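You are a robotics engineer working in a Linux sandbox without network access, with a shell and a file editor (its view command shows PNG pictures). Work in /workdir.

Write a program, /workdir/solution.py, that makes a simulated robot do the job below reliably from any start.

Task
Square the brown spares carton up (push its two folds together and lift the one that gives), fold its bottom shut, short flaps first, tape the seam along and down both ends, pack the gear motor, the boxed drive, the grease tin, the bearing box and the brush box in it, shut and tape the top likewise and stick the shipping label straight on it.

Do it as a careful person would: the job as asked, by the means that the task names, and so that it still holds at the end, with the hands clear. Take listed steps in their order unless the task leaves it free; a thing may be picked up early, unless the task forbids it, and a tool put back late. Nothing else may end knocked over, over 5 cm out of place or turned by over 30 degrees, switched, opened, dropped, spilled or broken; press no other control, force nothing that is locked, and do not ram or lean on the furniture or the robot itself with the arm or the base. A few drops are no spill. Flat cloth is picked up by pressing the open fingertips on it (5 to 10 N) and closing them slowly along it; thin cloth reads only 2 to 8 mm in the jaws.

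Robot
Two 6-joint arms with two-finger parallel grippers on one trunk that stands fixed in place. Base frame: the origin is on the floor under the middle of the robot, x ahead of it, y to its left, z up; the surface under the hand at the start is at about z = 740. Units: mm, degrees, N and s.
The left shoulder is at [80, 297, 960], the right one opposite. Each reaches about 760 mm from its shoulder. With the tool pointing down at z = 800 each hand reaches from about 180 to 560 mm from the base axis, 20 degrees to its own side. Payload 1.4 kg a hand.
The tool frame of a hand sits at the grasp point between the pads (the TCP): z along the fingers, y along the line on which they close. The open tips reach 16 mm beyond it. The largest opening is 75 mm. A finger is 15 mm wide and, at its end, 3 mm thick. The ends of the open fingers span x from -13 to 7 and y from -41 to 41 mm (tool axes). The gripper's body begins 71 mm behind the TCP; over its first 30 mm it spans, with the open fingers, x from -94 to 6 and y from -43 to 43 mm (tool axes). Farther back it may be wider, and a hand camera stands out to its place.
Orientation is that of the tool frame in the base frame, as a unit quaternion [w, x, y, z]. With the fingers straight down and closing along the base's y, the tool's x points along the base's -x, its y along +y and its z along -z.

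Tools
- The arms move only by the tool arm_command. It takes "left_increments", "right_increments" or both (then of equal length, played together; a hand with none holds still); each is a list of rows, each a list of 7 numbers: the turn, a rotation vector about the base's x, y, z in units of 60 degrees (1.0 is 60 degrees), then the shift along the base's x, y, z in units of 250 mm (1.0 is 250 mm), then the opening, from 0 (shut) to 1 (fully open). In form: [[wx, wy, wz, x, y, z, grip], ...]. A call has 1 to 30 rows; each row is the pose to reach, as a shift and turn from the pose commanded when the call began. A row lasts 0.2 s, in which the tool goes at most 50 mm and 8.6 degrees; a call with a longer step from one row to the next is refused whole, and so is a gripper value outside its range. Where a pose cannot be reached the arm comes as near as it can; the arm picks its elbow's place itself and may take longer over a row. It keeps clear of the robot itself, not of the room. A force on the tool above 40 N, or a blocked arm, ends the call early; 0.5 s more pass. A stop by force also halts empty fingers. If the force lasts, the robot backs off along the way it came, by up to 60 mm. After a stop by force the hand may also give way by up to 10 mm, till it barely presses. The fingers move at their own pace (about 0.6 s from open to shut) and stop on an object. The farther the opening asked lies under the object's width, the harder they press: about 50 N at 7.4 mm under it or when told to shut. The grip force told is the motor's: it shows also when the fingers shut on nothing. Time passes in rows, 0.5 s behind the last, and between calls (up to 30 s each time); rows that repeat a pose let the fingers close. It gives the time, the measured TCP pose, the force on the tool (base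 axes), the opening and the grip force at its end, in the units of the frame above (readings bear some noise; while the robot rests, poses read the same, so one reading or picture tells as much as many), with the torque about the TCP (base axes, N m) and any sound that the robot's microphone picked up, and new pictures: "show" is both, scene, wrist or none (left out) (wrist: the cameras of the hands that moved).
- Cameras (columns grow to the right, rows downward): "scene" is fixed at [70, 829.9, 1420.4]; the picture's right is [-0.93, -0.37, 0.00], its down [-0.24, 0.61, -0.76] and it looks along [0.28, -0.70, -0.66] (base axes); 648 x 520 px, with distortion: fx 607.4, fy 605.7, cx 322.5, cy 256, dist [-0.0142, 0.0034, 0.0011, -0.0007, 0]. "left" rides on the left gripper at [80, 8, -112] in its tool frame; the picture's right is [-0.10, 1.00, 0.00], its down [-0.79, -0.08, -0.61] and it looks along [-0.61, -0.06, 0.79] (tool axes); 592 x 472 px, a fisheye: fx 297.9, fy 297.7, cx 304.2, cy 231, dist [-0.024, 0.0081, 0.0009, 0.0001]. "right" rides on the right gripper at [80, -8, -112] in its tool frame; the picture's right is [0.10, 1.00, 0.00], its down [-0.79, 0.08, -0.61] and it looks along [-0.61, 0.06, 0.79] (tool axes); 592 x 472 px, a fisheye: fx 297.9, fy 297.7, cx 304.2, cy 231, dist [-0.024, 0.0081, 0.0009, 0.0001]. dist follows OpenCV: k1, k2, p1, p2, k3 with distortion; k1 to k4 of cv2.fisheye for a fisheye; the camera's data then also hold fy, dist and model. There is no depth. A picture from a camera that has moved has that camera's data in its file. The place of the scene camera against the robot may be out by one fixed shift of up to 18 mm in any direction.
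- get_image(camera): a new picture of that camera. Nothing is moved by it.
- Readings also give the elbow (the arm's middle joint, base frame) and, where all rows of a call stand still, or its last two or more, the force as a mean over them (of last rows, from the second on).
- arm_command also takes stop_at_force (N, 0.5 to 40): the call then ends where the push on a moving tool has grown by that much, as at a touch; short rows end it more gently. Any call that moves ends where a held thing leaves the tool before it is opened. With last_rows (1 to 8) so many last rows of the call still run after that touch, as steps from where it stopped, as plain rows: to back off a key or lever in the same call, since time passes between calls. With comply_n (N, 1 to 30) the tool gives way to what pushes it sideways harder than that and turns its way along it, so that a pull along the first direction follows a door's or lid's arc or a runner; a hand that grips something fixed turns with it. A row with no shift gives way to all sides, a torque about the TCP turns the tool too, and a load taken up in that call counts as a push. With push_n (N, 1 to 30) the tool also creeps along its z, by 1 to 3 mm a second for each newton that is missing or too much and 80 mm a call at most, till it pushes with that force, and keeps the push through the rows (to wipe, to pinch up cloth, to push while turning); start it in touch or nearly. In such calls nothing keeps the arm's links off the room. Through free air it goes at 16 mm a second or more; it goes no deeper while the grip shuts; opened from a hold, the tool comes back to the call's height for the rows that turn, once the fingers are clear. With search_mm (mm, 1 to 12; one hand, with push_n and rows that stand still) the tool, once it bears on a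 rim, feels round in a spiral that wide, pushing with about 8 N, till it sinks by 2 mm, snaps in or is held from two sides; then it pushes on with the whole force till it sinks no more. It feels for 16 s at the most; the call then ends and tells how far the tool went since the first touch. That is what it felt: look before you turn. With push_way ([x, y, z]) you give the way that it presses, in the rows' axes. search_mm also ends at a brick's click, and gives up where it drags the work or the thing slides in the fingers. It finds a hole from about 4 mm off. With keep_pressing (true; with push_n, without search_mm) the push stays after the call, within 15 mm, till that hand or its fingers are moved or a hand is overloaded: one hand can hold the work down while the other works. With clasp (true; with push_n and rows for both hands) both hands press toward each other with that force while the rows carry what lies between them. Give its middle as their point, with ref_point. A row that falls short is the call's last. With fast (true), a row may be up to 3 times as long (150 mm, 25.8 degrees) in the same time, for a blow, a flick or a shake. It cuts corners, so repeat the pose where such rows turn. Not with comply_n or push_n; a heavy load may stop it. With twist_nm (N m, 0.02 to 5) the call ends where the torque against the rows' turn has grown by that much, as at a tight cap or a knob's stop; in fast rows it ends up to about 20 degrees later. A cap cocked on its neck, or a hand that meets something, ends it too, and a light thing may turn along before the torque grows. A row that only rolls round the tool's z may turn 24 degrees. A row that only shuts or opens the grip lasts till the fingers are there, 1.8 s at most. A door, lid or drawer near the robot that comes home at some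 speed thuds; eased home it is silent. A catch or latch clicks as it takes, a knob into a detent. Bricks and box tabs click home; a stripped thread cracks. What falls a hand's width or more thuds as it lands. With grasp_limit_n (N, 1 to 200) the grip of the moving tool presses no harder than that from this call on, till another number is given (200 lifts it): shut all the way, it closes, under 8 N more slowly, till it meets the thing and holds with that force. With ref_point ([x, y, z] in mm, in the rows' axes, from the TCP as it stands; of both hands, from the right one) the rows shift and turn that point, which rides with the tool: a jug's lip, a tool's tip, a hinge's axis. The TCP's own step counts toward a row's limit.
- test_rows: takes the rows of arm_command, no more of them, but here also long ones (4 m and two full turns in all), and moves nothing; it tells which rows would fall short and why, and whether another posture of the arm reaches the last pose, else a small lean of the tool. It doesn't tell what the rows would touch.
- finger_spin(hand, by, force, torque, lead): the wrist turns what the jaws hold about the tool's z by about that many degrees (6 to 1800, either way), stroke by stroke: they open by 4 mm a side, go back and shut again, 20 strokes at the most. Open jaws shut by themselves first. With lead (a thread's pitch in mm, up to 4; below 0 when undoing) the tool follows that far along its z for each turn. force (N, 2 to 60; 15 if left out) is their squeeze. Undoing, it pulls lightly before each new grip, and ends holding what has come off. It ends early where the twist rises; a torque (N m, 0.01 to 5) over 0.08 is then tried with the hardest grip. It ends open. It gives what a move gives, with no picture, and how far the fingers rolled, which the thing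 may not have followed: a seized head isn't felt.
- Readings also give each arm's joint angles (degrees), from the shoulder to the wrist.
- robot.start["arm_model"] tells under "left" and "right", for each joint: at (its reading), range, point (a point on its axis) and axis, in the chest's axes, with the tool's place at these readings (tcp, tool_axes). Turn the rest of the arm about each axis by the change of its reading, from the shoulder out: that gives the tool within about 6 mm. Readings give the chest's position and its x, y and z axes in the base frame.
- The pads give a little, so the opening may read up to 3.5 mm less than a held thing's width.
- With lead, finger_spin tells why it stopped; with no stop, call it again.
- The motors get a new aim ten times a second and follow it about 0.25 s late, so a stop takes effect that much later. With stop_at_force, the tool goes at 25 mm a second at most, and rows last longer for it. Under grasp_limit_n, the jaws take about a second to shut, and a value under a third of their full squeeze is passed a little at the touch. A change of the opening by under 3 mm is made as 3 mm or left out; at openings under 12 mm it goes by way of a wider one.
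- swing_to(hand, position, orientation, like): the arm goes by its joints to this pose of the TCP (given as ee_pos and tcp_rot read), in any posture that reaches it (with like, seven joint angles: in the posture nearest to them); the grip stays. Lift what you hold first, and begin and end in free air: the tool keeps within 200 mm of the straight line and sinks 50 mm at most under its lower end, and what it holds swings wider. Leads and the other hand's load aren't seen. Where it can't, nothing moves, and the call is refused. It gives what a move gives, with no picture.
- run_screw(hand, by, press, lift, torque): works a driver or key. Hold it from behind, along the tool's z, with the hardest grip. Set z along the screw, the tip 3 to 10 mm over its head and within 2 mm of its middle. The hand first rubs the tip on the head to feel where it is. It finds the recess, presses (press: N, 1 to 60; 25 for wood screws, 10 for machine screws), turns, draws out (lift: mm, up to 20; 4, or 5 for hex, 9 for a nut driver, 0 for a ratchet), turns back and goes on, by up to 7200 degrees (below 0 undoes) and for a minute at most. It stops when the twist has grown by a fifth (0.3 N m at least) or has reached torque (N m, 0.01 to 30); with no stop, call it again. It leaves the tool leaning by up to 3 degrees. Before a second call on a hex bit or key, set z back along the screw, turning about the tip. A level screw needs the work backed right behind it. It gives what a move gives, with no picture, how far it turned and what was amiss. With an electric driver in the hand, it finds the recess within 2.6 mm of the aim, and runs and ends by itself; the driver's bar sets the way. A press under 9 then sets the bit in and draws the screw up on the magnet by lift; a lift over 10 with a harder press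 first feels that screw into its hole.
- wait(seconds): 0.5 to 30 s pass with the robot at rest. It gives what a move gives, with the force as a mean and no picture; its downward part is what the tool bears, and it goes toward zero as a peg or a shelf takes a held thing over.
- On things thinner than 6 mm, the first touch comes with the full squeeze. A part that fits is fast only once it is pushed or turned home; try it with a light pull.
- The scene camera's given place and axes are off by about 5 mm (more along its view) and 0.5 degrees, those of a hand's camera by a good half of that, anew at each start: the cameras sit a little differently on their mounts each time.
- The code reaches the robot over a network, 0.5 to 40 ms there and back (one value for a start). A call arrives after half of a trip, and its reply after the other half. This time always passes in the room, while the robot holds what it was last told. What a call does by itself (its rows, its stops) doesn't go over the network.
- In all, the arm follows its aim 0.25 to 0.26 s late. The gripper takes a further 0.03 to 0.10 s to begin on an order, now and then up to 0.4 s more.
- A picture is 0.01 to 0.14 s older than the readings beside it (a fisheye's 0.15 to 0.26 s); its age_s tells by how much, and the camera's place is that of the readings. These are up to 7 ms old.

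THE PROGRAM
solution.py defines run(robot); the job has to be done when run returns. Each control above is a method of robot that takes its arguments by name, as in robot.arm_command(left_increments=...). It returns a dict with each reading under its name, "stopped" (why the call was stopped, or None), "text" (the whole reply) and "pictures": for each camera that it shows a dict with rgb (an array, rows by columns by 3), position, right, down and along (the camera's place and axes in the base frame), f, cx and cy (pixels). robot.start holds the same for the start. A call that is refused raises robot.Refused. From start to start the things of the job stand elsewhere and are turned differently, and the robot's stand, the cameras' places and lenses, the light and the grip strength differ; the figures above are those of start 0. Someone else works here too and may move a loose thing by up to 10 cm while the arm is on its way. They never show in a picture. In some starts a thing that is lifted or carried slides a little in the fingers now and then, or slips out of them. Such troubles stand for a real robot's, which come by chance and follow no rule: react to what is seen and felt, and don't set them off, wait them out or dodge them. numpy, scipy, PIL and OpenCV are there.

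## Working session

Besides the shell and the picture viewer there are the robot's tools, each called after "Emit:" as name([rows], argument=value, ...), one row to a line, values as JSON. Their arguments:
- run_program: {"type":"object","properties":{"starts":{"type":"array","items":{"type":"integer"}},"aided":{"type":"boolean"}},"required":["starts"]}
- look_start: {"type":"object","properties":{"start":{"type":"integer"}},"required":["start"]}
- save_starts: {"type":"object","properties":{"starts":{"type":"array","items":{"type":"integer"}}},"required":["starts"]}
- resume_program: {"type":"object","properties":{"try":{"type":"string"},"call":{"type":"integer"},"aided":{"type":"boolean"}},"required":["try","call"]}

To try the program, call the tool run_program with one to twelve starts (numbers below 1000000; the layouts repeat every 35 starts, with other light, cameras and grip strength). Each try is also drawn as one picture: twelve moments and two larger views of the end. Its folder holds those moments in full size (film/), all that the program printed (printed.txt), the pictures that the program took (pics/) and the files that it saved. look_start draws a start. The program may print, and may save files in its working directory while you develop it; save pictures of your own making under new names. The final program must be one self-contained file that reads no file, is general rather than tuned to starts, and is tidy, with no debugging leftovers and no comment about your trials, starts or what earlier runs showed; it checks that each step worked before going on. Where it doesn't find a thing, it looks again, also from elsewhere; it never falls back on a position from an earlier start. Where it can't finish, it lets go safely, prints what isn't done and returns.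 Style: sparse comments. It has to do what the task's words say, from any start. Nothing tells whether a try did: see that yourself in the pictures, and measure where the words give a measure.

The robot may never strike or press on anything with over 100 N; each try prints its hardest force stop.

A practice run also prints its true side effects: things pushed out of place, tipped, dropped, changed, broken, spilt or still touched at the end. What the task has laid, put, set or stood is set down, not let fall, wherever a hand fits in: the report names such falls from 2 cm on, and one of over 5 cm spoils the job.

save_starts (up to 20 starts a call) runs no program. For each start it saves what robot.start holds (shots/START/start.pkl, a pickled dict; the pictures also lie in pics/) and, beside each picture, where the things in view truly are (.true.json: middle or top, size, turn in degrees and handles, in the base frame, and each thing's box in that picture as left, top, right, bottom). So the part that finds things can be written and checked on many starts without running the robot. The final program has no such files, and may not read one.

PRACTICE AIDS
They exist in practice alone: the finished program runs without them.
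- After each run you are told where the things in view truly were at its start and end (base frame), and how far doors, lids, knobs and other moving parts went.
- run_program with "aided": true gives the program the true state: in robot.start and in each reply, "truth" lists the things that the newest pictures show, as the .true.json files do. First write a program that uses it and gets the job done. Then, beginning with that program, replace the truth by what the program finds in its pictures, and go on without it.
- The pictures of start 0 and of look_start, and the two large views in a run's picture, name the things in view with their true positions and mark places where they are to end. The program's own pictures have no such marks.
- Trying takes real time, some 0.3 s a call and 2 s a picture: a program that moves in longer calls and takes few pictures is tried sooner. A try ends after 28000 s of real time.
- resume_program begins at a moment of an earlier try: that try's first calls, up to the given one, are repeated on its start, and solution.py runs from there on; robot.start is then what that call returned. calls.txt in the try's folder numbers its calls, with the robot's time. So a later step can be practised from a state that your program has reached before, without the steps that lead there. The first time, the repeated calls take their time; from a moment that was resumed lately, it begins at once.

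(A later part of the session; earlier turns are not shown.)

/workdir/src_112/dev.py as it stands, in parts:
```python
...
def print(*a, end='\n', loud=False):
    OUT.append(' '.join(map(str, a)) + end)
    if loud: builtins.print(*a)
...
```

```bash
cd /workdir/src; sed -n 521,1030p job.py
```

```text
        self.note('park', x, score(x[None]))
        return Thing('tape gun', x, x[2])

    def gun_ready(self):
        gun = self.things['tape gun']
        return self.gun_room(gun.centre, gun.az, WORKING_GRIP) > 2

    def turn_gun(self, wanted=WORKING_GRIP):
        """Lays the gun down anew, so that the hand can take it with the wanted grip."""
        grip, cant, _ = self.carrying_grip(self.things['tape gun'])
        place = self.parking_place(grip, wanted)
        self.take_gun(grip, cant)
        self.put_gun(place)

    def roller_miss(self, roller):
        """Where the left camera sees the roller, less where it is thought to be; in the carton's axes."""
        c, (view,) = self.carton, self.views('left')
        fit = Fit([view], c, (4, 4, 1.5, .5, .5, .5, .5, .5), others=self.others('carton')).refine((15, 10, 7) + FINE)
        miss = tape_end(fit.settled()[0], fit.thing.lid(*roller), rot(Z, fit.thing.az))
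        if miss is None:
            raise Failed('the roller is not to be seen')
        return miss

    def tape(self):
        """Tapes up the far end, along the seam and down the near end, where tipping the gun cuts the tape."""
        if not self.gun_ready():
            self.turn_gun()
        place = self.take_gun(WORKING_GRIP)
        self.hold_shut()
        arms, c = self.arms, self.carton
        A, wall = rot(Z, c.az), HALF[0] + ROLLER_RADIUS
        miss = np.zeros(3)  # how far the roller is off its place in the hand, in the gun's axes

        def at(along, up, tilt, push=0, press=0):
            G = A @ rot(-Y, tilt) @ np.column_stack([-Z, X, -Y])
            return self.holding(c.lid(along, 0, up) - G @ miss, G, A @ vec(push, 0, -press))

        def roller():
            p, R = arms.pose('right')
            return (p + R @ WORKING_GRIP.T @ (ROLLER - HANDLE + miss) - c.lid()) @ A

        def go(*stages, speed=35, **how):
            arms.move({'right': [at(*stage) for stage in stages]}, speed=speed, **how)
            self.note(np.array(stages[-1]), roller(), miss)

        def correct(by):
            miss[:] += WORKING_GRIP @ arms.pose('right')[1].T @ A @ by

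        def feel(axis, distance):
            correct((distance - roller() @ axis) * axis)

        self.travel(right=at(140, 40, 0), loads=self.gun_load())
        correct(self.roller_miss(roller()))
        go((160, 10, 0), (160, -40, 0), speed=80)
        go((wall, -40, 0, -6))
        feel(X, wall)
        go((wall, -40, 0, -8), hold=2)
        self.watch('wall')
        go((wall, 0, 0, -6), (wall + 2, 32, 0), (104, 30, 5), (102, 13, 8, 0, 7))
        feel(Z, 13)
        self.watch('top')
        arms.move({'left': [self.pinning(-85, 14)], 'right': [at(60, 13, 10, 0, 7)]}, speed=35)
        correct(self.roller_miss(roller()) * Y)
        go((32, 13, 12, 0, 7))
        low, lean, pin = aimed(c.az, 41), aimed(c.az - 45, 45), c.lid(25, 35)
        arms.move({'left': [self.pinning(-85), tipped(c.lid(-90, 10, 24), low, 1)]}, speed=60)
        arms.move({'left': [tipped(c.lid(-90, 150, 35), low), tipped(c.lid(40, 150, 40), lean)]})
        go((-40, 13, 35, 0, 7), (-85, 13, 48, 0, 7))
        feel(Z, 13)
        arms.move({'left': [tipped(pin + 20 * Z, lean), tipped(pin, lean), pushing('left', pin, lean, -20 * Z)]}, speed=70)
        self.watch('pinned')
        go((-120, 13, 48, 0, 6))
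        for beyond in (-158, -170, -182):
            go((beyond, 13 if beyond == -158 else 0, 48), (beyond, -18, 48))
            if roller()[2] < -8:
                break
        go((-wall, -18, 48, 5))
        feel(X, -wall)
        go((-wall, -47, 48, 6))
        go((-wall, -43, 26, 6), turn=15, hold=1)
        self.watch('cut')
        go((-165, -40, 30), speed=60)
        arms.move({'left': [tipped(pin + 20 * Z, lean), tipped(pin + 60 * Z + 130 * A[:, 1], lean)]})
        go((-175, 0, 40), (-160, 45, 40), speed=60)
        self.put_gun(place)
        self.see_carton()

    def gun_is_home(self):
        gun, home = self.things['tape gun'], self.gun_home
        return not home or norm(gun.centre - home.centre) < 28 and abs(wrap(gun.az - home.az)) < 15

    def return_gun(self):
        self.rest('left')
        grip, cant, room = self.carrying_grip(self.things['tape gun'], self.gun_home)
        if room < 0:
            return self.turn_gun(self.carrying_grip(self.gun_home)[0])
        self.take_gun(grip, cant)
        self.put_gun(self.gun_home)

    # Labelling

    def take_label(self):
        """Pinches the end that sticks out of the feeder, with one finger above and one below, and draws the label off."""
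        arms, c, feeder = self.arms, self.carton, self.things['label feeder']

        def poses(x):
            points = np.stack([feeder.at(-69, 0, 75), feeder.at(-190, 0, 125), c.at(-37, LABEL_ASIDE, 120), c.at(-90, LABEL_ASIDE, 190)])
            return tipped(points, aimed(vec(feeder.az, feeder.az, c.az, c.az), x[:, :1], 90 * np.sign(x[:, 1:])))[:2]

        lean, side = self.best('left', poses, (42, -1), (52, 1), 45, ['label feeder', 'carton'], lambda x: .2 * np.abs(x[:, 0] - 48) - x[:, 1])[0]
        grip_axes = aimed(0, lean, 90 * np.sign(side))

        def at(along, up, grip):
            feeder = self.things['label feeder']
            return tipped(feeder.at(along, 0, 75 + up), rot(Z, feeder.az) @ grip_axes, grip)

        self.rest('right')
        self.travel(left=at(-135, 10, .6))
        for along in (-98, -69):
            self.confirm('label feeder', 'left', 25)
            arms.move({'left': [at(along, 2, .6)]}, speed=40)
        arms.track({'left': at(-69, 2, .6)}, within=2, tries=1, most=3)
        arms.move({'left': [at(-67, 10, 0)]}, hold=3, grasp_limit_n=200)
        arms.move({'left': [at(-90, 16, 0), at(-130, 22, 0), at(-190, 50, 0), at(-190, 130, 0)]}, speed=60)
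        return grip_axes

    def stick_label(self):
        """Sets the hanging label's far end on the carton, and lowers the rest about that end."""
        arms, grip_axes = self.arms, self.take_label()

        def at(slope, grip=0, back=0, up=0):
            c = self.carton
            point = c.lid(36 - 76 * cos(slope) - back, LABEL_ASIDE, 16 + 76 * sin(slope) + up)
            return tipped(point, rot(Z, c.az) @ grip_axes, grip)

        self.travel(left=at(56, up=45), loads={'left': np.array([(x, 0, z, 22) for x in (-20, 20) for z in (40, 90)])})
        self.update_carton(self.views('left'))
        arms.move({'left': [at(56, up=15)]}, speed=50)
        arms.track({'left': at(56, up=12)}, within=1.5, tries=2, most=3)
        arms.move({'left': [at(slope) for slope in (56, 45, 30, 15, 0)]}, speed=30)
        arms.grip('left', .2)
        arms.move({'left': [at(0, .2, 15, 4), at(0, .2, 45, 20), at(0, .2, 55, 70)]}, speed=35)
        self.see_carton()

    def rub_label(self):
        arms, c = self.arms, self.carton

        def at(along, grip, force=0, up=0):
            return pushing('left', c.lid(along, LABEL_ASIDE, up), aimed(c.az - 10, 24), -force * Z, grip)

        self.rest('right')
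        self.travel(left=at(0, 0, up=40))
        for grip, stops in ((0, (0, 42)), (0, (0, -42)), (.65, (0, 42)), (.65, (0, -42))):
            arms.move({'left': [at(0, grip, up=15), at(0, grip), at(0, grip, 9)]}, speed=50, hold=2)
            arms.move({'left': [at(stops[1], grip, 9)]}, speed=25, hold=3)
            arms.move({'left': [at(stops[1], grip), at(stops[1], grip, up=20)]}, speed=60)
        arms.shift('left', 50 * Z)
        self.see_carton()
        if not self.carton.labelled:
            raise Failed('the label has come off')

    # Turning over

    def lay_down(self):
        """Clasps the carton by a top corner and rolls it over its far edge, so that its open end faces the robot."""
        arms, c, place = self.arms, self.carton, self.work_place()
        u, v = c.out(0), c.out(1)
        start, end = c.at(-96), place + 135 * u + max(0, 140 - on_table(place, self.corner)) * X
        # Each stage: the share of the way, the distance short of the end, the height, and the hands' roll.
        share, back, height, roll = np.array([(0, 0, 162, 0), (.3, 160, 215, 8), (.7, 170, 255, 16), (1, 180, 280, 22), (1, 150, 266, 22),
                                              (1, 100, 258, 22), (1, 50, 241, 22), (1, 0, 216, 22)], float).T
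        pivots = start + share[:, None] * (end - back[:, None] * u - start) + height[:, None] * Z

        def poses(x, s):
            """The pad of the lower finger meets the wall with its edge, which holds and yet lets the carton swing."""
            R = rot(v, x[:, :1] + roll) @ aimed(c.az - 90 * s, x[:, 1:2], -90 * s) @ rot(-Y, x[:, 2:])
            return pivots + s * HALF[1] * v - TIP * R[..., 2] + 37.5 * R[..., 1] * np.sign(R[..., 2:, 1]), R

        ways = {}
        for h in HANDS:
            x = self.best(h, partial(poses, s=SIDE[h]), (-60, 30, -10), (10, 34, 15), 75, ['carton'],
                          lambda x: np.abs(x - (-30, 32, 4)) @ (.1, .2, .2))[0]
            ways[SIDE[h]] = h, *(a[0] for a in poses(x[None], SIDE[h]))

        def at(k, gap=0, force=0, up=0):
            return [(*pressing(h, p[k] + gap * s * v + up * Z, R[k], (-force * s * v, pivots[k] + HALF[1] * s * v)), 1) for s, (h, p, R) in ways.items()]

        self.travel(**dict(zip(HANDS, at(0, 40, up=30))))
        arms.both([at(0, 15), at(0), at(0, 0, 8)], speed=50)
        self.guesses = [Lying('lying carton', end - back * u, c.az) for back in (74, 170)]
        arms.both([at(k, 0, 8) for k in range(1, len(pivots))], speed=65)
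        self.watch('laid')
        arms.both([at(-1), at(-1, 30, up=5)], speed=60)
        self.things['carton'], self.guesses = self.guesses[0], [c]
        self.see_carton()

    def set_upright(self):
        """Takes the lying carton by a long flap and stands it on its bottom."""
        arms, c, place = self.arms, self.carton, self.work_place()
        tip, share = vec(0, 0, 10, 27, 45, 63, 80, 90, 90), vec(0, 0, .2, .45, .7, .9, 1, 1, 1)
        height = 118.5 * cos(tip) + 92.5 * sin(tip) + vec(0, *[16] * 7, 0)
        centres = c.centre + share[:, None] * (place - c.centre) + height[:, None] * Z
        roof = [(c.at(0, 0, 235), rot(Z, c.az), vec(92.5, 83.5, 2))]
        boxes, options = TRUNK + self.boxes('carton'), []
        for hand in HANDS:
            def poses(x):
                A = rot(Z, c.az + share * (SIDE[hand] * x[:, 2:] - c.az)) @ rot(Y, tip)
                p, R = centres + apply(A, vec(-76, 81.7 * SIDE[hand], x[:, 1:2])), A @ aimed(0, x[:, :1])
                return np.hstack([p, p[:, (0, -1)] - 50 * R[..., 2][:, (0, -1)]]), np.hstack([R, R[:, (0, -1)]])

            def score(x):
                p, R = poses(x)
                rooms = [ease(hand, p, R, hand_balls(45), boxes).min(-1), ease(hand, p[:, 0], R[:, 0], hand_balls(45), roof),
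                         ease(hand, p[:, 0], R[:, 0], PALM, c.boxes())]
                return np.minimum(np.min(rooms, 0), 15) - np.abs(x - (75, 20, 50)) @ (.05, .02, .02)

            x, room = search(score, (60, -40, 0), (95, 70, 90), size=120)
            options.append((room, hand, *(a[0] for a in poses(x[None])), SIDE[hand] * x[2]))
        self.note('upright', [(round(o[0]), o[1][0], o[4]) for o in options])
        _, hand, p, R, az = max(options, key=lambda option: option[0])
        self.rest(OTHER[hand])
        self.travel(**{hand: (p[-2], R[-2], .6)})
        arms.move({hand: [(p[0], R[0], .6)]}, speed=70)
        self.pinch(hand)
        self.guesses = [Lying(c.name, centres[3], c.az + .45 * (az - c.az)), Carton(centres[4], c.az + .7 * (az - c.az), UPRIGHT), Carton(place, az, UPRIGHT)]
        arms.move({hand: [(a, b, 0) for a, b in zip(p[1:-3], R[1:-3])]}, speed=80, turn=28)
        self.watch('hanging')
        arms.move({hand: [(p[-3], R[-3], 0)]}, speed=30)
        self.release(hand, (p[-1], R[-1]), self.guesses[-1])

    # Packing

    def splay(self):
        """Bends the short flaps outward, both at once, to let a hand and its camera into the carton."""
        self.place_carton()
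        arms, c = self.arms, self.carton
        stages = [(0, 115), (0, 66), (-25, 66), (-50, 66), (-74, 66), (-55, 66), (-40, 66), (-40, 120)]
        ways = {h: self.bending(h, stages, (10, -10), (50, 40), (25, 0)) for h in HANDS}

        def go(stages, grip, **how):
            arms.move({h: [(*way[k], grip) for k in stages] for h, way in ways.items()}, **how)

        self.travel(**{h: (*way[0], .6) for h, way in ways.items()})
        go([1], .6, speed=70)
        self.pinch(*HANDS)
        go([2, 3, 4], 0, turn=30)
        self.watch('splayed')
        go([5, 6], 0, turn=30)
        go([6, 7], .4, speed=70)
        c.flaps[::2] = -40
        self.see_carton()

    def grasp(self, thing, turn, lean, offset=0):
        """The tool's pose on one of the goods, in the thing's own axes."""
        R = aimed(turn, lean)
        return heading(turn) * np.asarray(offset)[..., None] + max(8, thing.size[2] - 18) * Z - TIP * R[..., 2], R

    def grasp_room(self, hand, thing, span, grasp, carton):
        """The room that the hand has on its way to a grasp, and that its camera has to see the thing."""
        A, boxes = rot(Z, thing.az), TRUNK + self.boxes(thing.name, 'carton') + carton.boxes(4.5)
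        p, R = thing.centre + apply(A, grasp[0]), A @ grasp[1]
        rooms = [ease(hand, p - back * R[..., 2], R, hand_balls(span + 20), boxes) for back in (0, 25, 50, 75)]
        sight = p[..., None, :] + np.linspace(.1, .7, 7)[:, None] * apply(R, CAMERA[hand])[..., None, :]
        return np.min(rooms + [gaps(sight, 0, boxes).min(-1) - 8], 0)

    def grasp_options(self, thing, carton):
        """For each hand and width to be spanned: the best turn of the tool at each of the LEANS, and the room that it leaves."""
        length, width, _ = thing.size
        for hand, span in product(HANDS, {width, length}):
            if SIDE[hand] * thing.centre[1] > -60 and span < 60:
                turns = np.arange(0, 360, 15 if thing.name == 'grease tin' else 90 if length == width else 180) + 90.0 * (span != width)
                room = self.grasp_room(hand, thing, span, self.grasp(thing, turns[:, None], LEANS), carton)
                yield hand, span, turns[room.argmax(0)], room.max(0)

    def plan_packing(self, thing):
        """The best grasp and way into the carton."""
        c, (length, width, tall) = self.carton, thing.size
        far, slot = c.out(c.facing(X)), c.slot(thing).centre
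        left = np.cross(Z, far)
        packed = [box for name in GOODS if name not in self.things for box in c.slot(Thing(name, slot, 0)).boxes()]
        height = vec(0, 30, 70, 110, 150, 195)[:, None]
        plans = []
        for hand, span, turns, _ in self.grasp_options(thing, c):
            along = length + width - span
            corners = np.array(list(product((-.5, 0, .5), (-.5, .5), (0, 1)))) * (along, span, tall)
            play = max(0, along - 50) / 2.5

            def grasp(x):
                return self.grasp(thing, turns[np.abs(LEANS - x[..., :1]).argmin(-1)], x[..., 0], x[..., 1] * play)

            def poses(x):
                lean, offset, ahead, aside, yaw, pitch, roll = x[:, :7].T
                p, R = self.grasp(thing, 0.0, lean, offset * play)
                A = rot(Z, azimuth(-SIDE[hand] * left) + yaw) @ rot(X, roll) @ rot(-Y, pitch)
                low = apply(A[:, None], corners)[..., 2].min(1, keepdims=True)
                foot = slot + ahead[:, None] * far + aside[:, None] * left + (x[:, 11:] - low) * Z
                way = (foot + apply(A, p))[:, None] + height * (Z + x[:, None, 7:8] * far + x[:, None, 8:9] * left)
                share = (height[:, 0] / 195) ** 1.5
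                B = rot(-left, x[:, 9:10] * share) @ rot(far, x[:, 10:11] * share) @ A[:, None]
                return way, B @ R[:, None], way[:, :, None] + apply(B[:, :, None], (corners - p[:, None])[:, None]), foot

            def rooms(x):
                p, R, load, foot = poses(x)
                walls = (HALF[:2] - 3.6 - np.abs((load[:, :-1] - c.centre) @ rot(Z, c.az))[..., :2]).min((1, 2, 3))
                reach, clear = joints_for(hand, p, R)[1].min(-1), ease(hand, p, R, hand_balls(span + 12), c.boxes(20), False).min(-1)
                others = np.minimum(gaps(load[:, :2], 0, packed).min((1, 2)), 3 + ease(hand, p[:, 0], R[:, 0], hand_balls(span + 12), packed, False))
                return np.stack([self.grasp_room(hand, thing, span, grasp(x), c), reach, clear, walls, others]), norm(foot - slot)

            def score(x):
                room, off = rooms(x)
                tilt = np.hypot(x[:, 5], x[:, 6])
                lack = np.maximum(vec(10, 5, 11, 6, 5)[:, None] - room, 0)
                return -lack.sum(0) - .15 * off - .1 * tilt - np.maximum(tilt - 16, 0) - .05 * np.abs(x[:, 4]) - np.abs(x[:, 1]) - .2 * x[:, 11]

            x, value = search(score, (-25, -1, -8, -8, -10, -16, -16, -.3, -.4, -5, -25, 0), (20, 1, 8, 8, 10, 16, 16, .3, .4, 35, 25, 8), rounds=12)
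            p, R = (a[0] for a in poses(x[None])[:2])
            plans.append(dict(value=value, hand=hand, span=span, grasp=grasp(x), way=list(zip(p, R)), rooms=rooms(x[None])[0][:, 0],
                              place=c.slot(thing), snug=np.sign(SLOTS[thing.name]) @ np.stack([10 * far, 6 * left])))
        return max(plans, key=lambda plan: plan['value'])

    def easiest_grasp(self, thing, carton):
        """The grasp that leaves the most room. It may be askew, since the closing jaws turn the thing straight."""
        plans = []
        for skew in (0, -10, 10, -20, 20):
            for hand, span, turns, room in self.grasp_options(thing.put(thing.centre, thing.az + skew), carton):
                value = np.minimum(room, 10) - .05 * np.abs(LEANS) - .25 * abs(skew)
                k = value.argmax()
                plans.append(dict(value=value[k], hand=hand, span=span + abs(skew) / 2, skew=skew, grasp=self.grasp(thing, turns[k] + skew, LEANS[k])))
            if max(plan['value'] for plan in plans) > 5:
                break
        return max(plans, key=lambda plan: plan['value'])

    def plan_relay(self, thing):
        """A grasp, and a free spot near the arm from which the thing can be taken with upright fingers."""
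        plan = self.easiest_grasp(thing, self.carton)
        hand, (p, R) = plan['hand'], plan['grasp']
        boxes = self.boxes(thing.name) + [block(self.work_place(), 90, (330, 170, 165))]
        base = vec(60, 300 * SIDE[hand], TABLE)

        def poses(x):
            spot, A = base + x[:, :1] * heading(x[:, 1]), rot(Z, x[:, 1] + x[:, 2] - azimuth(-R[:, 0]))
            return spot, spot + apply(A, p), A @ R

        def score(x):
            spot, p, R = poses(x)
            free = gaps(spot + 20 * Z, thing.size[0] / 2, boxes)
            room = np.minimum(np.minimum(ease(hand, p, R, hand_balls(75), TRUNK + boxes), free - 15), on_table(spot, self.corner) - 50)
            return np.minimum(room, 15) + .1 * np.minimum(gaps(spot + 90 * Z, 0, boxes), 120) - .1 * np.abs(x[:, 0] - 330) - .02 * np.abs(x[:, 2])

        x = search(score, (250, -70, -70), (520, 70, 70), size=120)[0]
        spot, p, Q = (a[0] for a in poses(x[None]))
        self.note('relay', plan['value'], plan['skew'], x)
        return dict(plan, way=[(p, Q), (p + 30 * Z, Q), (p + 95 * Z, Q)], place=thing.put(spot, azimuth((Q @ R.T)[:, 0]) + plan['skew']))

    def carry(self, name, plan):
        """Takes one of the goods and sets it down as planned."""
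        arms, hand, planned, (p, R) = self.arms, plan['hand'], self.things[name], plan['grasp']
        wide, size = min(1, (plan['span'] + 22) / 75), vec(*planned.size)
        balls = np.column_stack([(vec((-.3, .3), 0, .5) * size - p) @ R, [size[1] * .6] * 2])

        def at(back):
            thing = self.things[name]
            A = rot(Z, planned.az + wrap(thing.az - planned.az, 90) * (name != 'grease tin'))
            return thing.centre + A @ (p - back * R[:, 2]), A @ R

        def put(way, place, snug=0 * Z):
            self.travel(loads={hand: balls}, **{hand: (*way[-1], 0)})
            for start, by in ((-2, snug), (2, 2.2 * snug)):  # toward the walls, and more so if it comes to rest on a neighbour
                down = [(p + share * by, R) for (p, R), share in zip(way, (1, 1, .5, 0, 0, 0))]
                arms.move({hand: [(*pose, 0) for pose in down[start:0:-1]]}, speed=80)
                arms.track({hand: (down[0][0] - 3 * Z, down[0][1], 0)}, tries=1, most=4, speed=35)
                self.note('down', arms.pose(hand)[0] - down[0][0])
                if arms.pose(hand)[0][2] < down[0][0][2] + 12:
                    break
            if arms.opening(hand) < 12:
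                raise Failed('the %s has left the fingers' % name)
            self.things[name], self.load, grip = place, None, min(1, (arms.opening(hand) + 13) / 75)
            arms.grip(hand, grip)
            arms.move({hand: [(*pose, grip) for pose in down[1:]]}, speed=90)

        self.rest(OTHER[hand])
        self.travel(**{hand: (*at(75), wide)})
        free = arms.trail(hand)
        for back, within in ((32, 32), (0, 20)):
            self.confirm(name, hand, within, back > 0)
            arms.move({hand: [(*at(back), wide)]}, speed=45)
            self.note('trail', free, arms.trail(hand))
            if (arms.trail(hand) - free) @ at(0)[1][:, 2] > 11 or norm(arms.trail(hand) - free) > 25:
                raise Failed('the fingers have met something')
        arms.track({hand: (*at(0), wide)}, within=2, tries=1, most=3)
        if not 15 < arms.grip(hand, 0, hold=2, grasp_limit_n=SQUEEZE[name]) < plan['span'] + 6:
            raise Failed('the %s is not between the fingers' % name)
        lift = [(at(0)[0] + up * Z, at(0)[1]) for up in (0, 30, 95)]
        thing = self.things.pop(name)
        self.load = hand, thing, partial(put, lift, thing)
        arms.move({hand: [(*lift[-1], 0)]}, speed=90)
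        self.note('lifted', arms.opening(hand), arms.pose(hand)[0] - arms.aim(hand)[0])
        put(plan['way'], plan['place'], plan.get('snug', 0 * Z))

    def make_room(self, thing):
        """Sets the carton aside if it is in the way of taking a thing."""
        c, boxes = self.carton, self.others('carton')
        rim = c.at(np.linspace(-1, 1, 7)[:, None] * HALF[0], vec(-1, 0, 1) * HALF[1], 20)

        def value(shift):
            aside = c.put(c.centre + shift, c.az)
            room = min(gaps(rim + shift, 0, boxes).min() - 15, on_table(aside.centre, self.corner) - 85, 470 - aside.centre[0], 0)
            return min(self.easiest_grasp(thing, aside)['value'], 5) + shift.any() * (room - 1.5 - .01 * norm(shift))

        shift = max((vec(x, y, 0) for x in (0, -50, 50) for y in (0, -65, 65, -130, 130)), key=value)
        self.note('room', shift, value(shift), value(0 * shift))
        if shift.any():
            self.turn_carton(c.centre + shift, c.az)

    def pack(self, name):
        self.place_carton()
        plan = self.plan_packing(self.things[name])
        self.note('plan', plan['hand'], plan['value'], plan['rooms'])
        outside, inside = plan['rooms'][0], plan['rooms'][1:].min()
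        if outside < 12 and inside < 3 or outside < 7.5 and self.easiest_grasp(self.things[name], self.carton)['value'] > outside or outside < 3:
            self.make_room(self.things[name])
            self.carry(name, self.plan_relay(self.things[name]))
            self.place_carton()
            plan = self.plan_packing(self.things[name])
            self.note('plan', plan['hand'], plan['value'], plan['rooms'])
        self.carry(name, plan)
        del self.things[name]
        self.see_carton()

    # The course of the job

    def let_go(self):
        """Draws the hands back from whatever they are at, and puts back what one of them still holds."""
        arms, (holder, thing, put_back) = self.arms, self.load or (None, None, None)
        if holder and arms.grip(holder, 0) < 12:
            self.things[thing.name], self.load, holder = thing.put(arms.tip(holder), thing.az), None, None
        for hand in HANDS:
            (p, R), grip = arms.pose(hand), 0 if hand == holder else min(1, (arms.opening(hand) + 20) / 75)
            up = max(50, self.carton.lid(up=110)[2] - p[2]) if hand == holder and self.carton.name == 'carton' else 50
            with suppress(Failed):
                arms.move({hand: [(p, R, grip)]}, hold=2)
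                arms.move({hand: [(p - 50 * R[:, 2], R, grip), (p - 50 * R[:, 2] + up * Z, R, grip)]}, speed=60)
        if holder:
            put_back()

    def look_again(self, name):
        """Looks how things stand after a mishap. Tells whether the named thing is accounted for."""
        if self.things:
            self.see_carton()
        if name not in self.things:
            return True
        c, found = self.carton, self.find_again(name)
        if name in GOODS and gaps(self.things[name].at(0, 0, 100), 0, [block(c.centre, c.az, 2 * HALF + 400 * Z)]) < (0 if found else 40):
            del self.things[name]  # it has left the fingers over the carton
        return found

    def attempt(self, action, done=None, name=None):
        """Does a step until it is seen to be done. `name` is the loose thing that it needs."""
        trouble = None
        for _ in range(8):
            try:
                if trouble and not isinstance(trouble, Moved):
                    self.let_go()
                    if not self.look_again(name) and not done():
                        raise Failed('the %s is not to be found' % name)
                trouble = None
                if not (done and done()):
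                    action()
                if not done or done():
                    return
            except Failed as failure:
                trouble = failure
                self.note('AGAIN', failure)
        raise Failed(trouble or 'it does not take effect')

    def closing(self, end):
        def flaps(k):
            return self.carton.flaps[k::2]

        return [('fold the short %s flaps' % end, self.fold_short, lambda: flaps(0).min() > 60),
                ('start a long %s flap' % end, self.start_long_flap, lambda: flaps(1).max() > 15),
                ('fold the long %s flaps' % end, self.fold_long, lambda: flaps(1).min() > 33),
                ('tape the ' + end, self.tape, lambda: self.carton.taped, 'tape gun')]

    def steps(self):
        return [('look round', self.survey),
                ('lay the gun ready', self.turn_gun, self.gun_ready, 'tape gun'),
                ('square the carton', self.square, lambda: self.carton.name == 'tube'),
                ('stand the carton up', self.stand_up, lambda: self.carton.name == 'carton'),
                *self.closing('bottom'),
                ('lay the carton down', self.lay_down, lambda: self.carton.name == 'lying carton'),
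                ('set the carton upright', self.set_upright, self.upright),
                ('spread the short flaps', self.splay, lambda: self.carton.flaps[::2].max() < -22),
                *[('pack the ' + name, partial(self.pack, name), lambda name=name: name not in self.things, name) for name in GOODS],
                *self.closing('top'),
                ('stick the label on', self.stick_label, lambda: self.carton.labelled, 'label feeder'),
                ('rub the label down', self.rub_label)]

    def tidying(self):
        return [('put the gun back', self.return_gun, self.gun_is_home, 'tape gun'), ('clear the hands', partial(self.rest, *HANDS))]

    def go_through(self, steps):
        for k, (_, *step) in enumerate(steps):
            try:
                self.attempt(*step)
            except Failed as failure:
                print('Stopped, since %s. Not done: %s.' % (failure, '; '.join(name for name, *_ in steps[k:])))
                with suppress(Failed):
                    self.let_go()
                return
```

```bash
cd /workdir/src; cat ../dev/sub.py; awk 'length>130{print FILENAME":"FNR":"length}' core.py arms.py world.py eyes.py job.py | wc -l; for f in core.py arms.py world.py eyes.py job.py; do awk -v f=$f 'length>140{print f":"FNR": "$0}' $f; done; python3 -c "import black" ; python3 -c "import yapf"; python3 -c "import autopep8"
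```

```text
def sub(f,*pairs):
    f='/workdir/src/'+f; s=open(f).read()
    for a,b in pairs:
        assert s.count(a)==1,(f,s.count(a),a)
        s=s.replace(a,b)
    open(f,'w').write(s)
def span(f,start,end,new):
    f='/workdir/src/'+f; s=open(f).read(); assert s.count(start)==1,(s.count(start),start)
    a=s.index(start); b=s.index(end,a) if end else len(s)
    open(f,'w').write(s[:a]+new+s[b:])
71
arms.py:96:         return dict(self.calibration.placed(shot, hand, self.reading(hand)), hand=hand, poses={h: (*self.pose(h), self.opening(h)) for h in HANDS})
arms.py:112:             args = {h + '_increments': [[*map(float, turn_between(self.sent[h][1], R) / 60), *map(float, (p - self.sent[h][0]) / 250), float(grip)]
arms.py:132:                 self.ask('swing_to', hand=h, position=self.read[h + '_ee_pos'], orientation=self.read[h + '_tcp_rot'], like=self.read[h + '_joint angles'])
arms.py:150:             self.move({h: [(*chain(h, joints_for(h, p, R)[0] + self.lag(h, most))[:2], grip)] for h, (p, R, grip) in goals.items()}, speed=speed)
arms.py:214:         time = np.max([(norm(np.diff(p, axis=0)) / speed, norm(turn_between(R[:-1], R[1:])) / 39, np.abs(np.diff(joints[h], axis=0)).max(1) / 58)
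world.py:25: OUTLINES = {'gear motor': [((-15.5, 0, 19.5), (23.5, 19, 19), EYE), ((23, 0, 20), (15, 19.5, 19.5), EYE), ((-12, 0, 39), (12, 14, .3), EYE)],
world.py:160: GUN_BALLS = np.array([(x, -17, 29, 17) for x in range(-138, -30, 26)] + [(37 + 26 * cos(a), 8 + 26 * sin(a), 29, 29) for a in range(0, 360, 45)]
eyes.py:70:                             white=plain * ramp(bright, .35, .7), dark=ramp(np.abs(warm) + np.abs(green), .5, .3) * ramp(mat - light, .35, .7),
eyes.py:71:                             gun=np.maximum(red, card * ramp(warm, .5, 1.1)), tape=card * ramp(warm, 1.15, 1.45), cloth=cloth, any=1 - ground)
eyes.py:106:         self.trust = np.linalg.inv(block_diag(np.diag(np.square(spread)), views[0].shot['calibration'].expected(views) * (1 if loose else 1e-8)))
eyes.py:128:         """For each view: the marks in sight, their normals in the picture, their weights, and how like an edge it looks along the normals."""
eyes.py:142:             keep = (side != 0) | (a < 1e6) & ((np.abs(dot(faces_a, faces_b)) < .8) | (np.abs(a - b) > .04 * far[seen]) | (self.guess.name == 'gear motor'))
eyes.py:163:             moved = [marked(self.guess.varied((self.x + step)[:self.count]).outline(), self.marks) for step in (0 * self.x, *steps[:self.count])]
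eyes.py:239:     return max(np.percentile(look_up(view.colours['red'] * view.free, view.project(points, error)), 85) for view, error in zip(fit.views, fit.errors))
eyes.py:246:     fills = allowed * np.maximum(list(footprint_fills(views, sought, others, turns)), lid_fills(views, others) if known and name == 'grease tin' else 0)
job.py:154:             passing = (around - (flat.centre + share * (centre - flat.centre))[:, :, None]) @ rot(Z, flat.az + share.T * (x[:, 2:3] - flat.az))
job.py:157:             return -np.maximum(20 - np.array(rooms), 0).sum(0) - np.abs(x - (385, 0, 0, *FOLD_CHOICE[2] * 2)) @ (.05, .02, .15, .2, .1, .2, .1)
job.py:166:             return [pushing(h, p, aimed(place.az - 15 * SIDE[h], 6), drag * unit(end - start) * ramp(norm(end - start), 0, 30) - press * Z) for h, (p, start, end) in zip(HANDS, points)]
job.py:248:         tilt, share, lift, bend, depth = np.array([(0, 0, 0, 32, -32), (0, 0, 0, 32, 18), (15, 0, 0, 17, 18), (31, 0, 0, 0, 18), (31, 0, 25, 0, 18),
job.py:249:                                                    (50, .5, 25, 0, 18), (70, 1, 25, 0, 18), (70, 1, 0, 0, 18), (80, 1, 0, 0, 18), (90, 1, 0, 0, 18),
job.py:299:                 p = c.centre + share[:, None] * (place - c.centre) + apply(rot(Z, by * share), c.crease(k) - c.centre + 60 * Z + along[..., None] * c.out(0))
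job.py:312:         self.guesses = [Carton(c.centre + f * (place - c.centre), wrap(c.az + f * by - 30, 180) + 30, c.hinge, c.flaps) for f in (.33, .67, 1)]
job.py:400:             return tipped(c.at(0, 0, c.hinge - TABLE + vec(105, 25, -17)) - x[:, 1:, None] * c.out(k), aimed(azimuth(c.out(k)), x[:, :1]).repeat(3, 1))[:2]
job.py:630:         lean, side = self.best('left', poses, (42, -1), (52, 1), 45, ['label feeder', 'carton'], lambda x: .2 * np.abs(x[:, 0] - 48) - x[:, 1])[0]
job.py:706:             return [(*pressing(h, p[k] + gap * s * v + up * Z, R[k], (-force * s * v, pivots[k] + HALF[1] * s * v)), 1) for s, (h, p, R) in ways.items()]
job.py:745:         self.guesses = [Lying(c.name, centres[3], c.az + .45 * (az - c.az)), Carton(centres[4], c.az + .7 * (az - c.az), UPRIGHT), Carton(place, az, UPRIGHT)]
job.py:826:                 others = np.minimum(gaps(load[:, :2], 0, packed).min((1, 2)), 3 + ease(hand, p[:, 0], R[:, 0], hand_balls(span + 12), packed, False))
job.py:833:                 return -lack.sum(0) - .15 * off - .1 * tilt - np.maximum(tilt - 16, 0) - .05 * np.abs(x[:, 4]) - np.abs(x[:, 1]) - .2 * x[:, 11]
job.py:835:             x, value = search(score, (-25, -1, -8, -8, -10, -16, -16, -.3, -.4, -5, -25, 0), (20, 1, 8, 8, 10, 16, 16, .3, .4, 35, 25, 8), rounds=12)
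job.py:848:                 plans.append(dict(value=value[k], hand=hand, span=span + abs(skew) / 2, skew=skew, grasp=self.grasp(thing, turns[k] + skew, LEANS[k])))
job.py:868:             return np.minimum(room, 15) + .1 * np.minimum(gaps(spot + 90 * Z, 0, boxes), 120) - .1 * np.abs(x[:, 0] - 330) - .02 * np.abs(x[:, 2])
job.py:940:         if outside < 12 and inside < 3 or outside < 7.5 and self.easiest_grasp(self.things[name], self.carton)['value'] > outside or outside < 3:Traceback (most recent call last):
  File "<string>", line 1, in <module>
    import black
ModuleNotFoundError: No module named 'black'
Traceback (most recent call last):
  File "<string>", line 1, in <module>
    import yapf
ModuleNotFoundError: No module named 'yapf'
Traceback (most recent call last):
  File "<string>", line 1, in <module>
    import autopep8
ModuleNotFoundError: No module named 'autopep8'
```

```bash
cd /workdir/src; cat > ../dev/wrapl.py <<'E'
# wraps long lines at the shallowest break inside brackets; whitespace only
import tokenize,io,ast,sys
LIM=130
def wrap_once(src):
    lines=src.split('\n'); toks=list(tokenize.generate_tokens(io.StringIO(src).readline))
    stack=[]; cands={}
    for i,t in enumerate(toks):
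        prev=toks[i-1]
        if stack and prev.end[0]==t.start[0] and prev.end[1]<t.start[1] and t.type!=tokenize.COMMENT:
            rank=None
            if t.string=='for': rank=-.6
            elif prev.string==',' : rank=0
            elif t.string in('if','else','or','and'): rank=.2
            elif t.string in('+','-','|') and toks[i+1].start[1]>t.end[1]: rank=.5
            if rank is not None and not (prev.string==',' and stack[-1][2]): cands.setdefault(t.start[0],[]).append((len(stack)+rank,prev.end[1],t.start[1],stack[-1][1]+1))
        if t.string=='for' and stack: stack[-1][2]=True
        if t.type==tokenize.OP and t.string in '([{': stack.append([t.start[0],t.start[1],False])
        elif t.type==tokenize.OP and t.string in ')]}': stack.pop()
    for n,l in enumerate(lines,1):
        if len(l)>LIM and l not in skip and not l.strip().startswith(('self.note','NOTE')):
            ok=[c for c in cands.get(n,[]) if c[1]<=LIM and c[3]+len(l)-c[2]<=LIM and c[3]<72 and c[2]-c[3]>15]
            if not ok: skip.add(l); continue
            c=min(ok,key=lambda c:c[0]+.004*abs(c[1]-(c[3]+len(l)-c[2])))
            lines[n-1]=l[:c[1]]+'\n'+' '*c[3]+l[c[2]:]
            print(lines[n-1]); return '\n'.join(lines)
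for f in ('core.py','arms.py','world.py','eyes.py','job.py'):
    s=o=open(f).read(); skip=set()
    while True:
        n=wrap_once(s)
        if n is None: break
        s=n
    assert ast.dump(ast.parse(s))==ast.dump(ast.parse(o))
    if sys.argv[1:]: open(f,'w').write(s)
    for l in skip: print('SKIP',f,l,file=sys.stderr)
E
python3 ../dev/wrapl.py 2>&1 >/dev/null
```

```text
SKIP world.py     """The middle between the open right fingertips, and their axes. One pad is on the rising fold, the other tip over the top wall."""
SKIP world.py # Squaring, in the flat carton's axes. A hand chooses its lean and its place along the fold: these are the least, the most and the best.
SKIP eyes.py         """For each view: the marks in sight, their normals in the picture, their weights, and how like an edge it looks along the normals."""
SKIP job.py         if outside < 12 and inside < 3 or outside < 7.5 and self.easiest_grasp(self.things[name], self.carton)['value'] > outside or outside < 3:
SKIP job.py         """Brings the place of a loose thing up to date, as the hand that looks at it has to go by it. Tells whether it was seen."""
SKIP job.py                 p = c.centre + share[:, None] * (place - c.centre) + apply(rot(Z, by * share), c.crease(k) - c.centre + 60 * Z + along[..., None] * c.out(0))
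SKIP job.py             passing = (around - (flat.centre + share * (centre - flat.centre))[:, :, None]) @ rot(Z, flat.az + share.T * (x[:, 2:3] - flat.az))
SKIP job.py                 return -lack.sum(0) - .15 * off - .1 * tilt - np.maximum(tilt - 16, 0) - .05 * np.abs(x[:, 4]) - np.abs(x[:, 1]) - .2 * x[:, 11]
```

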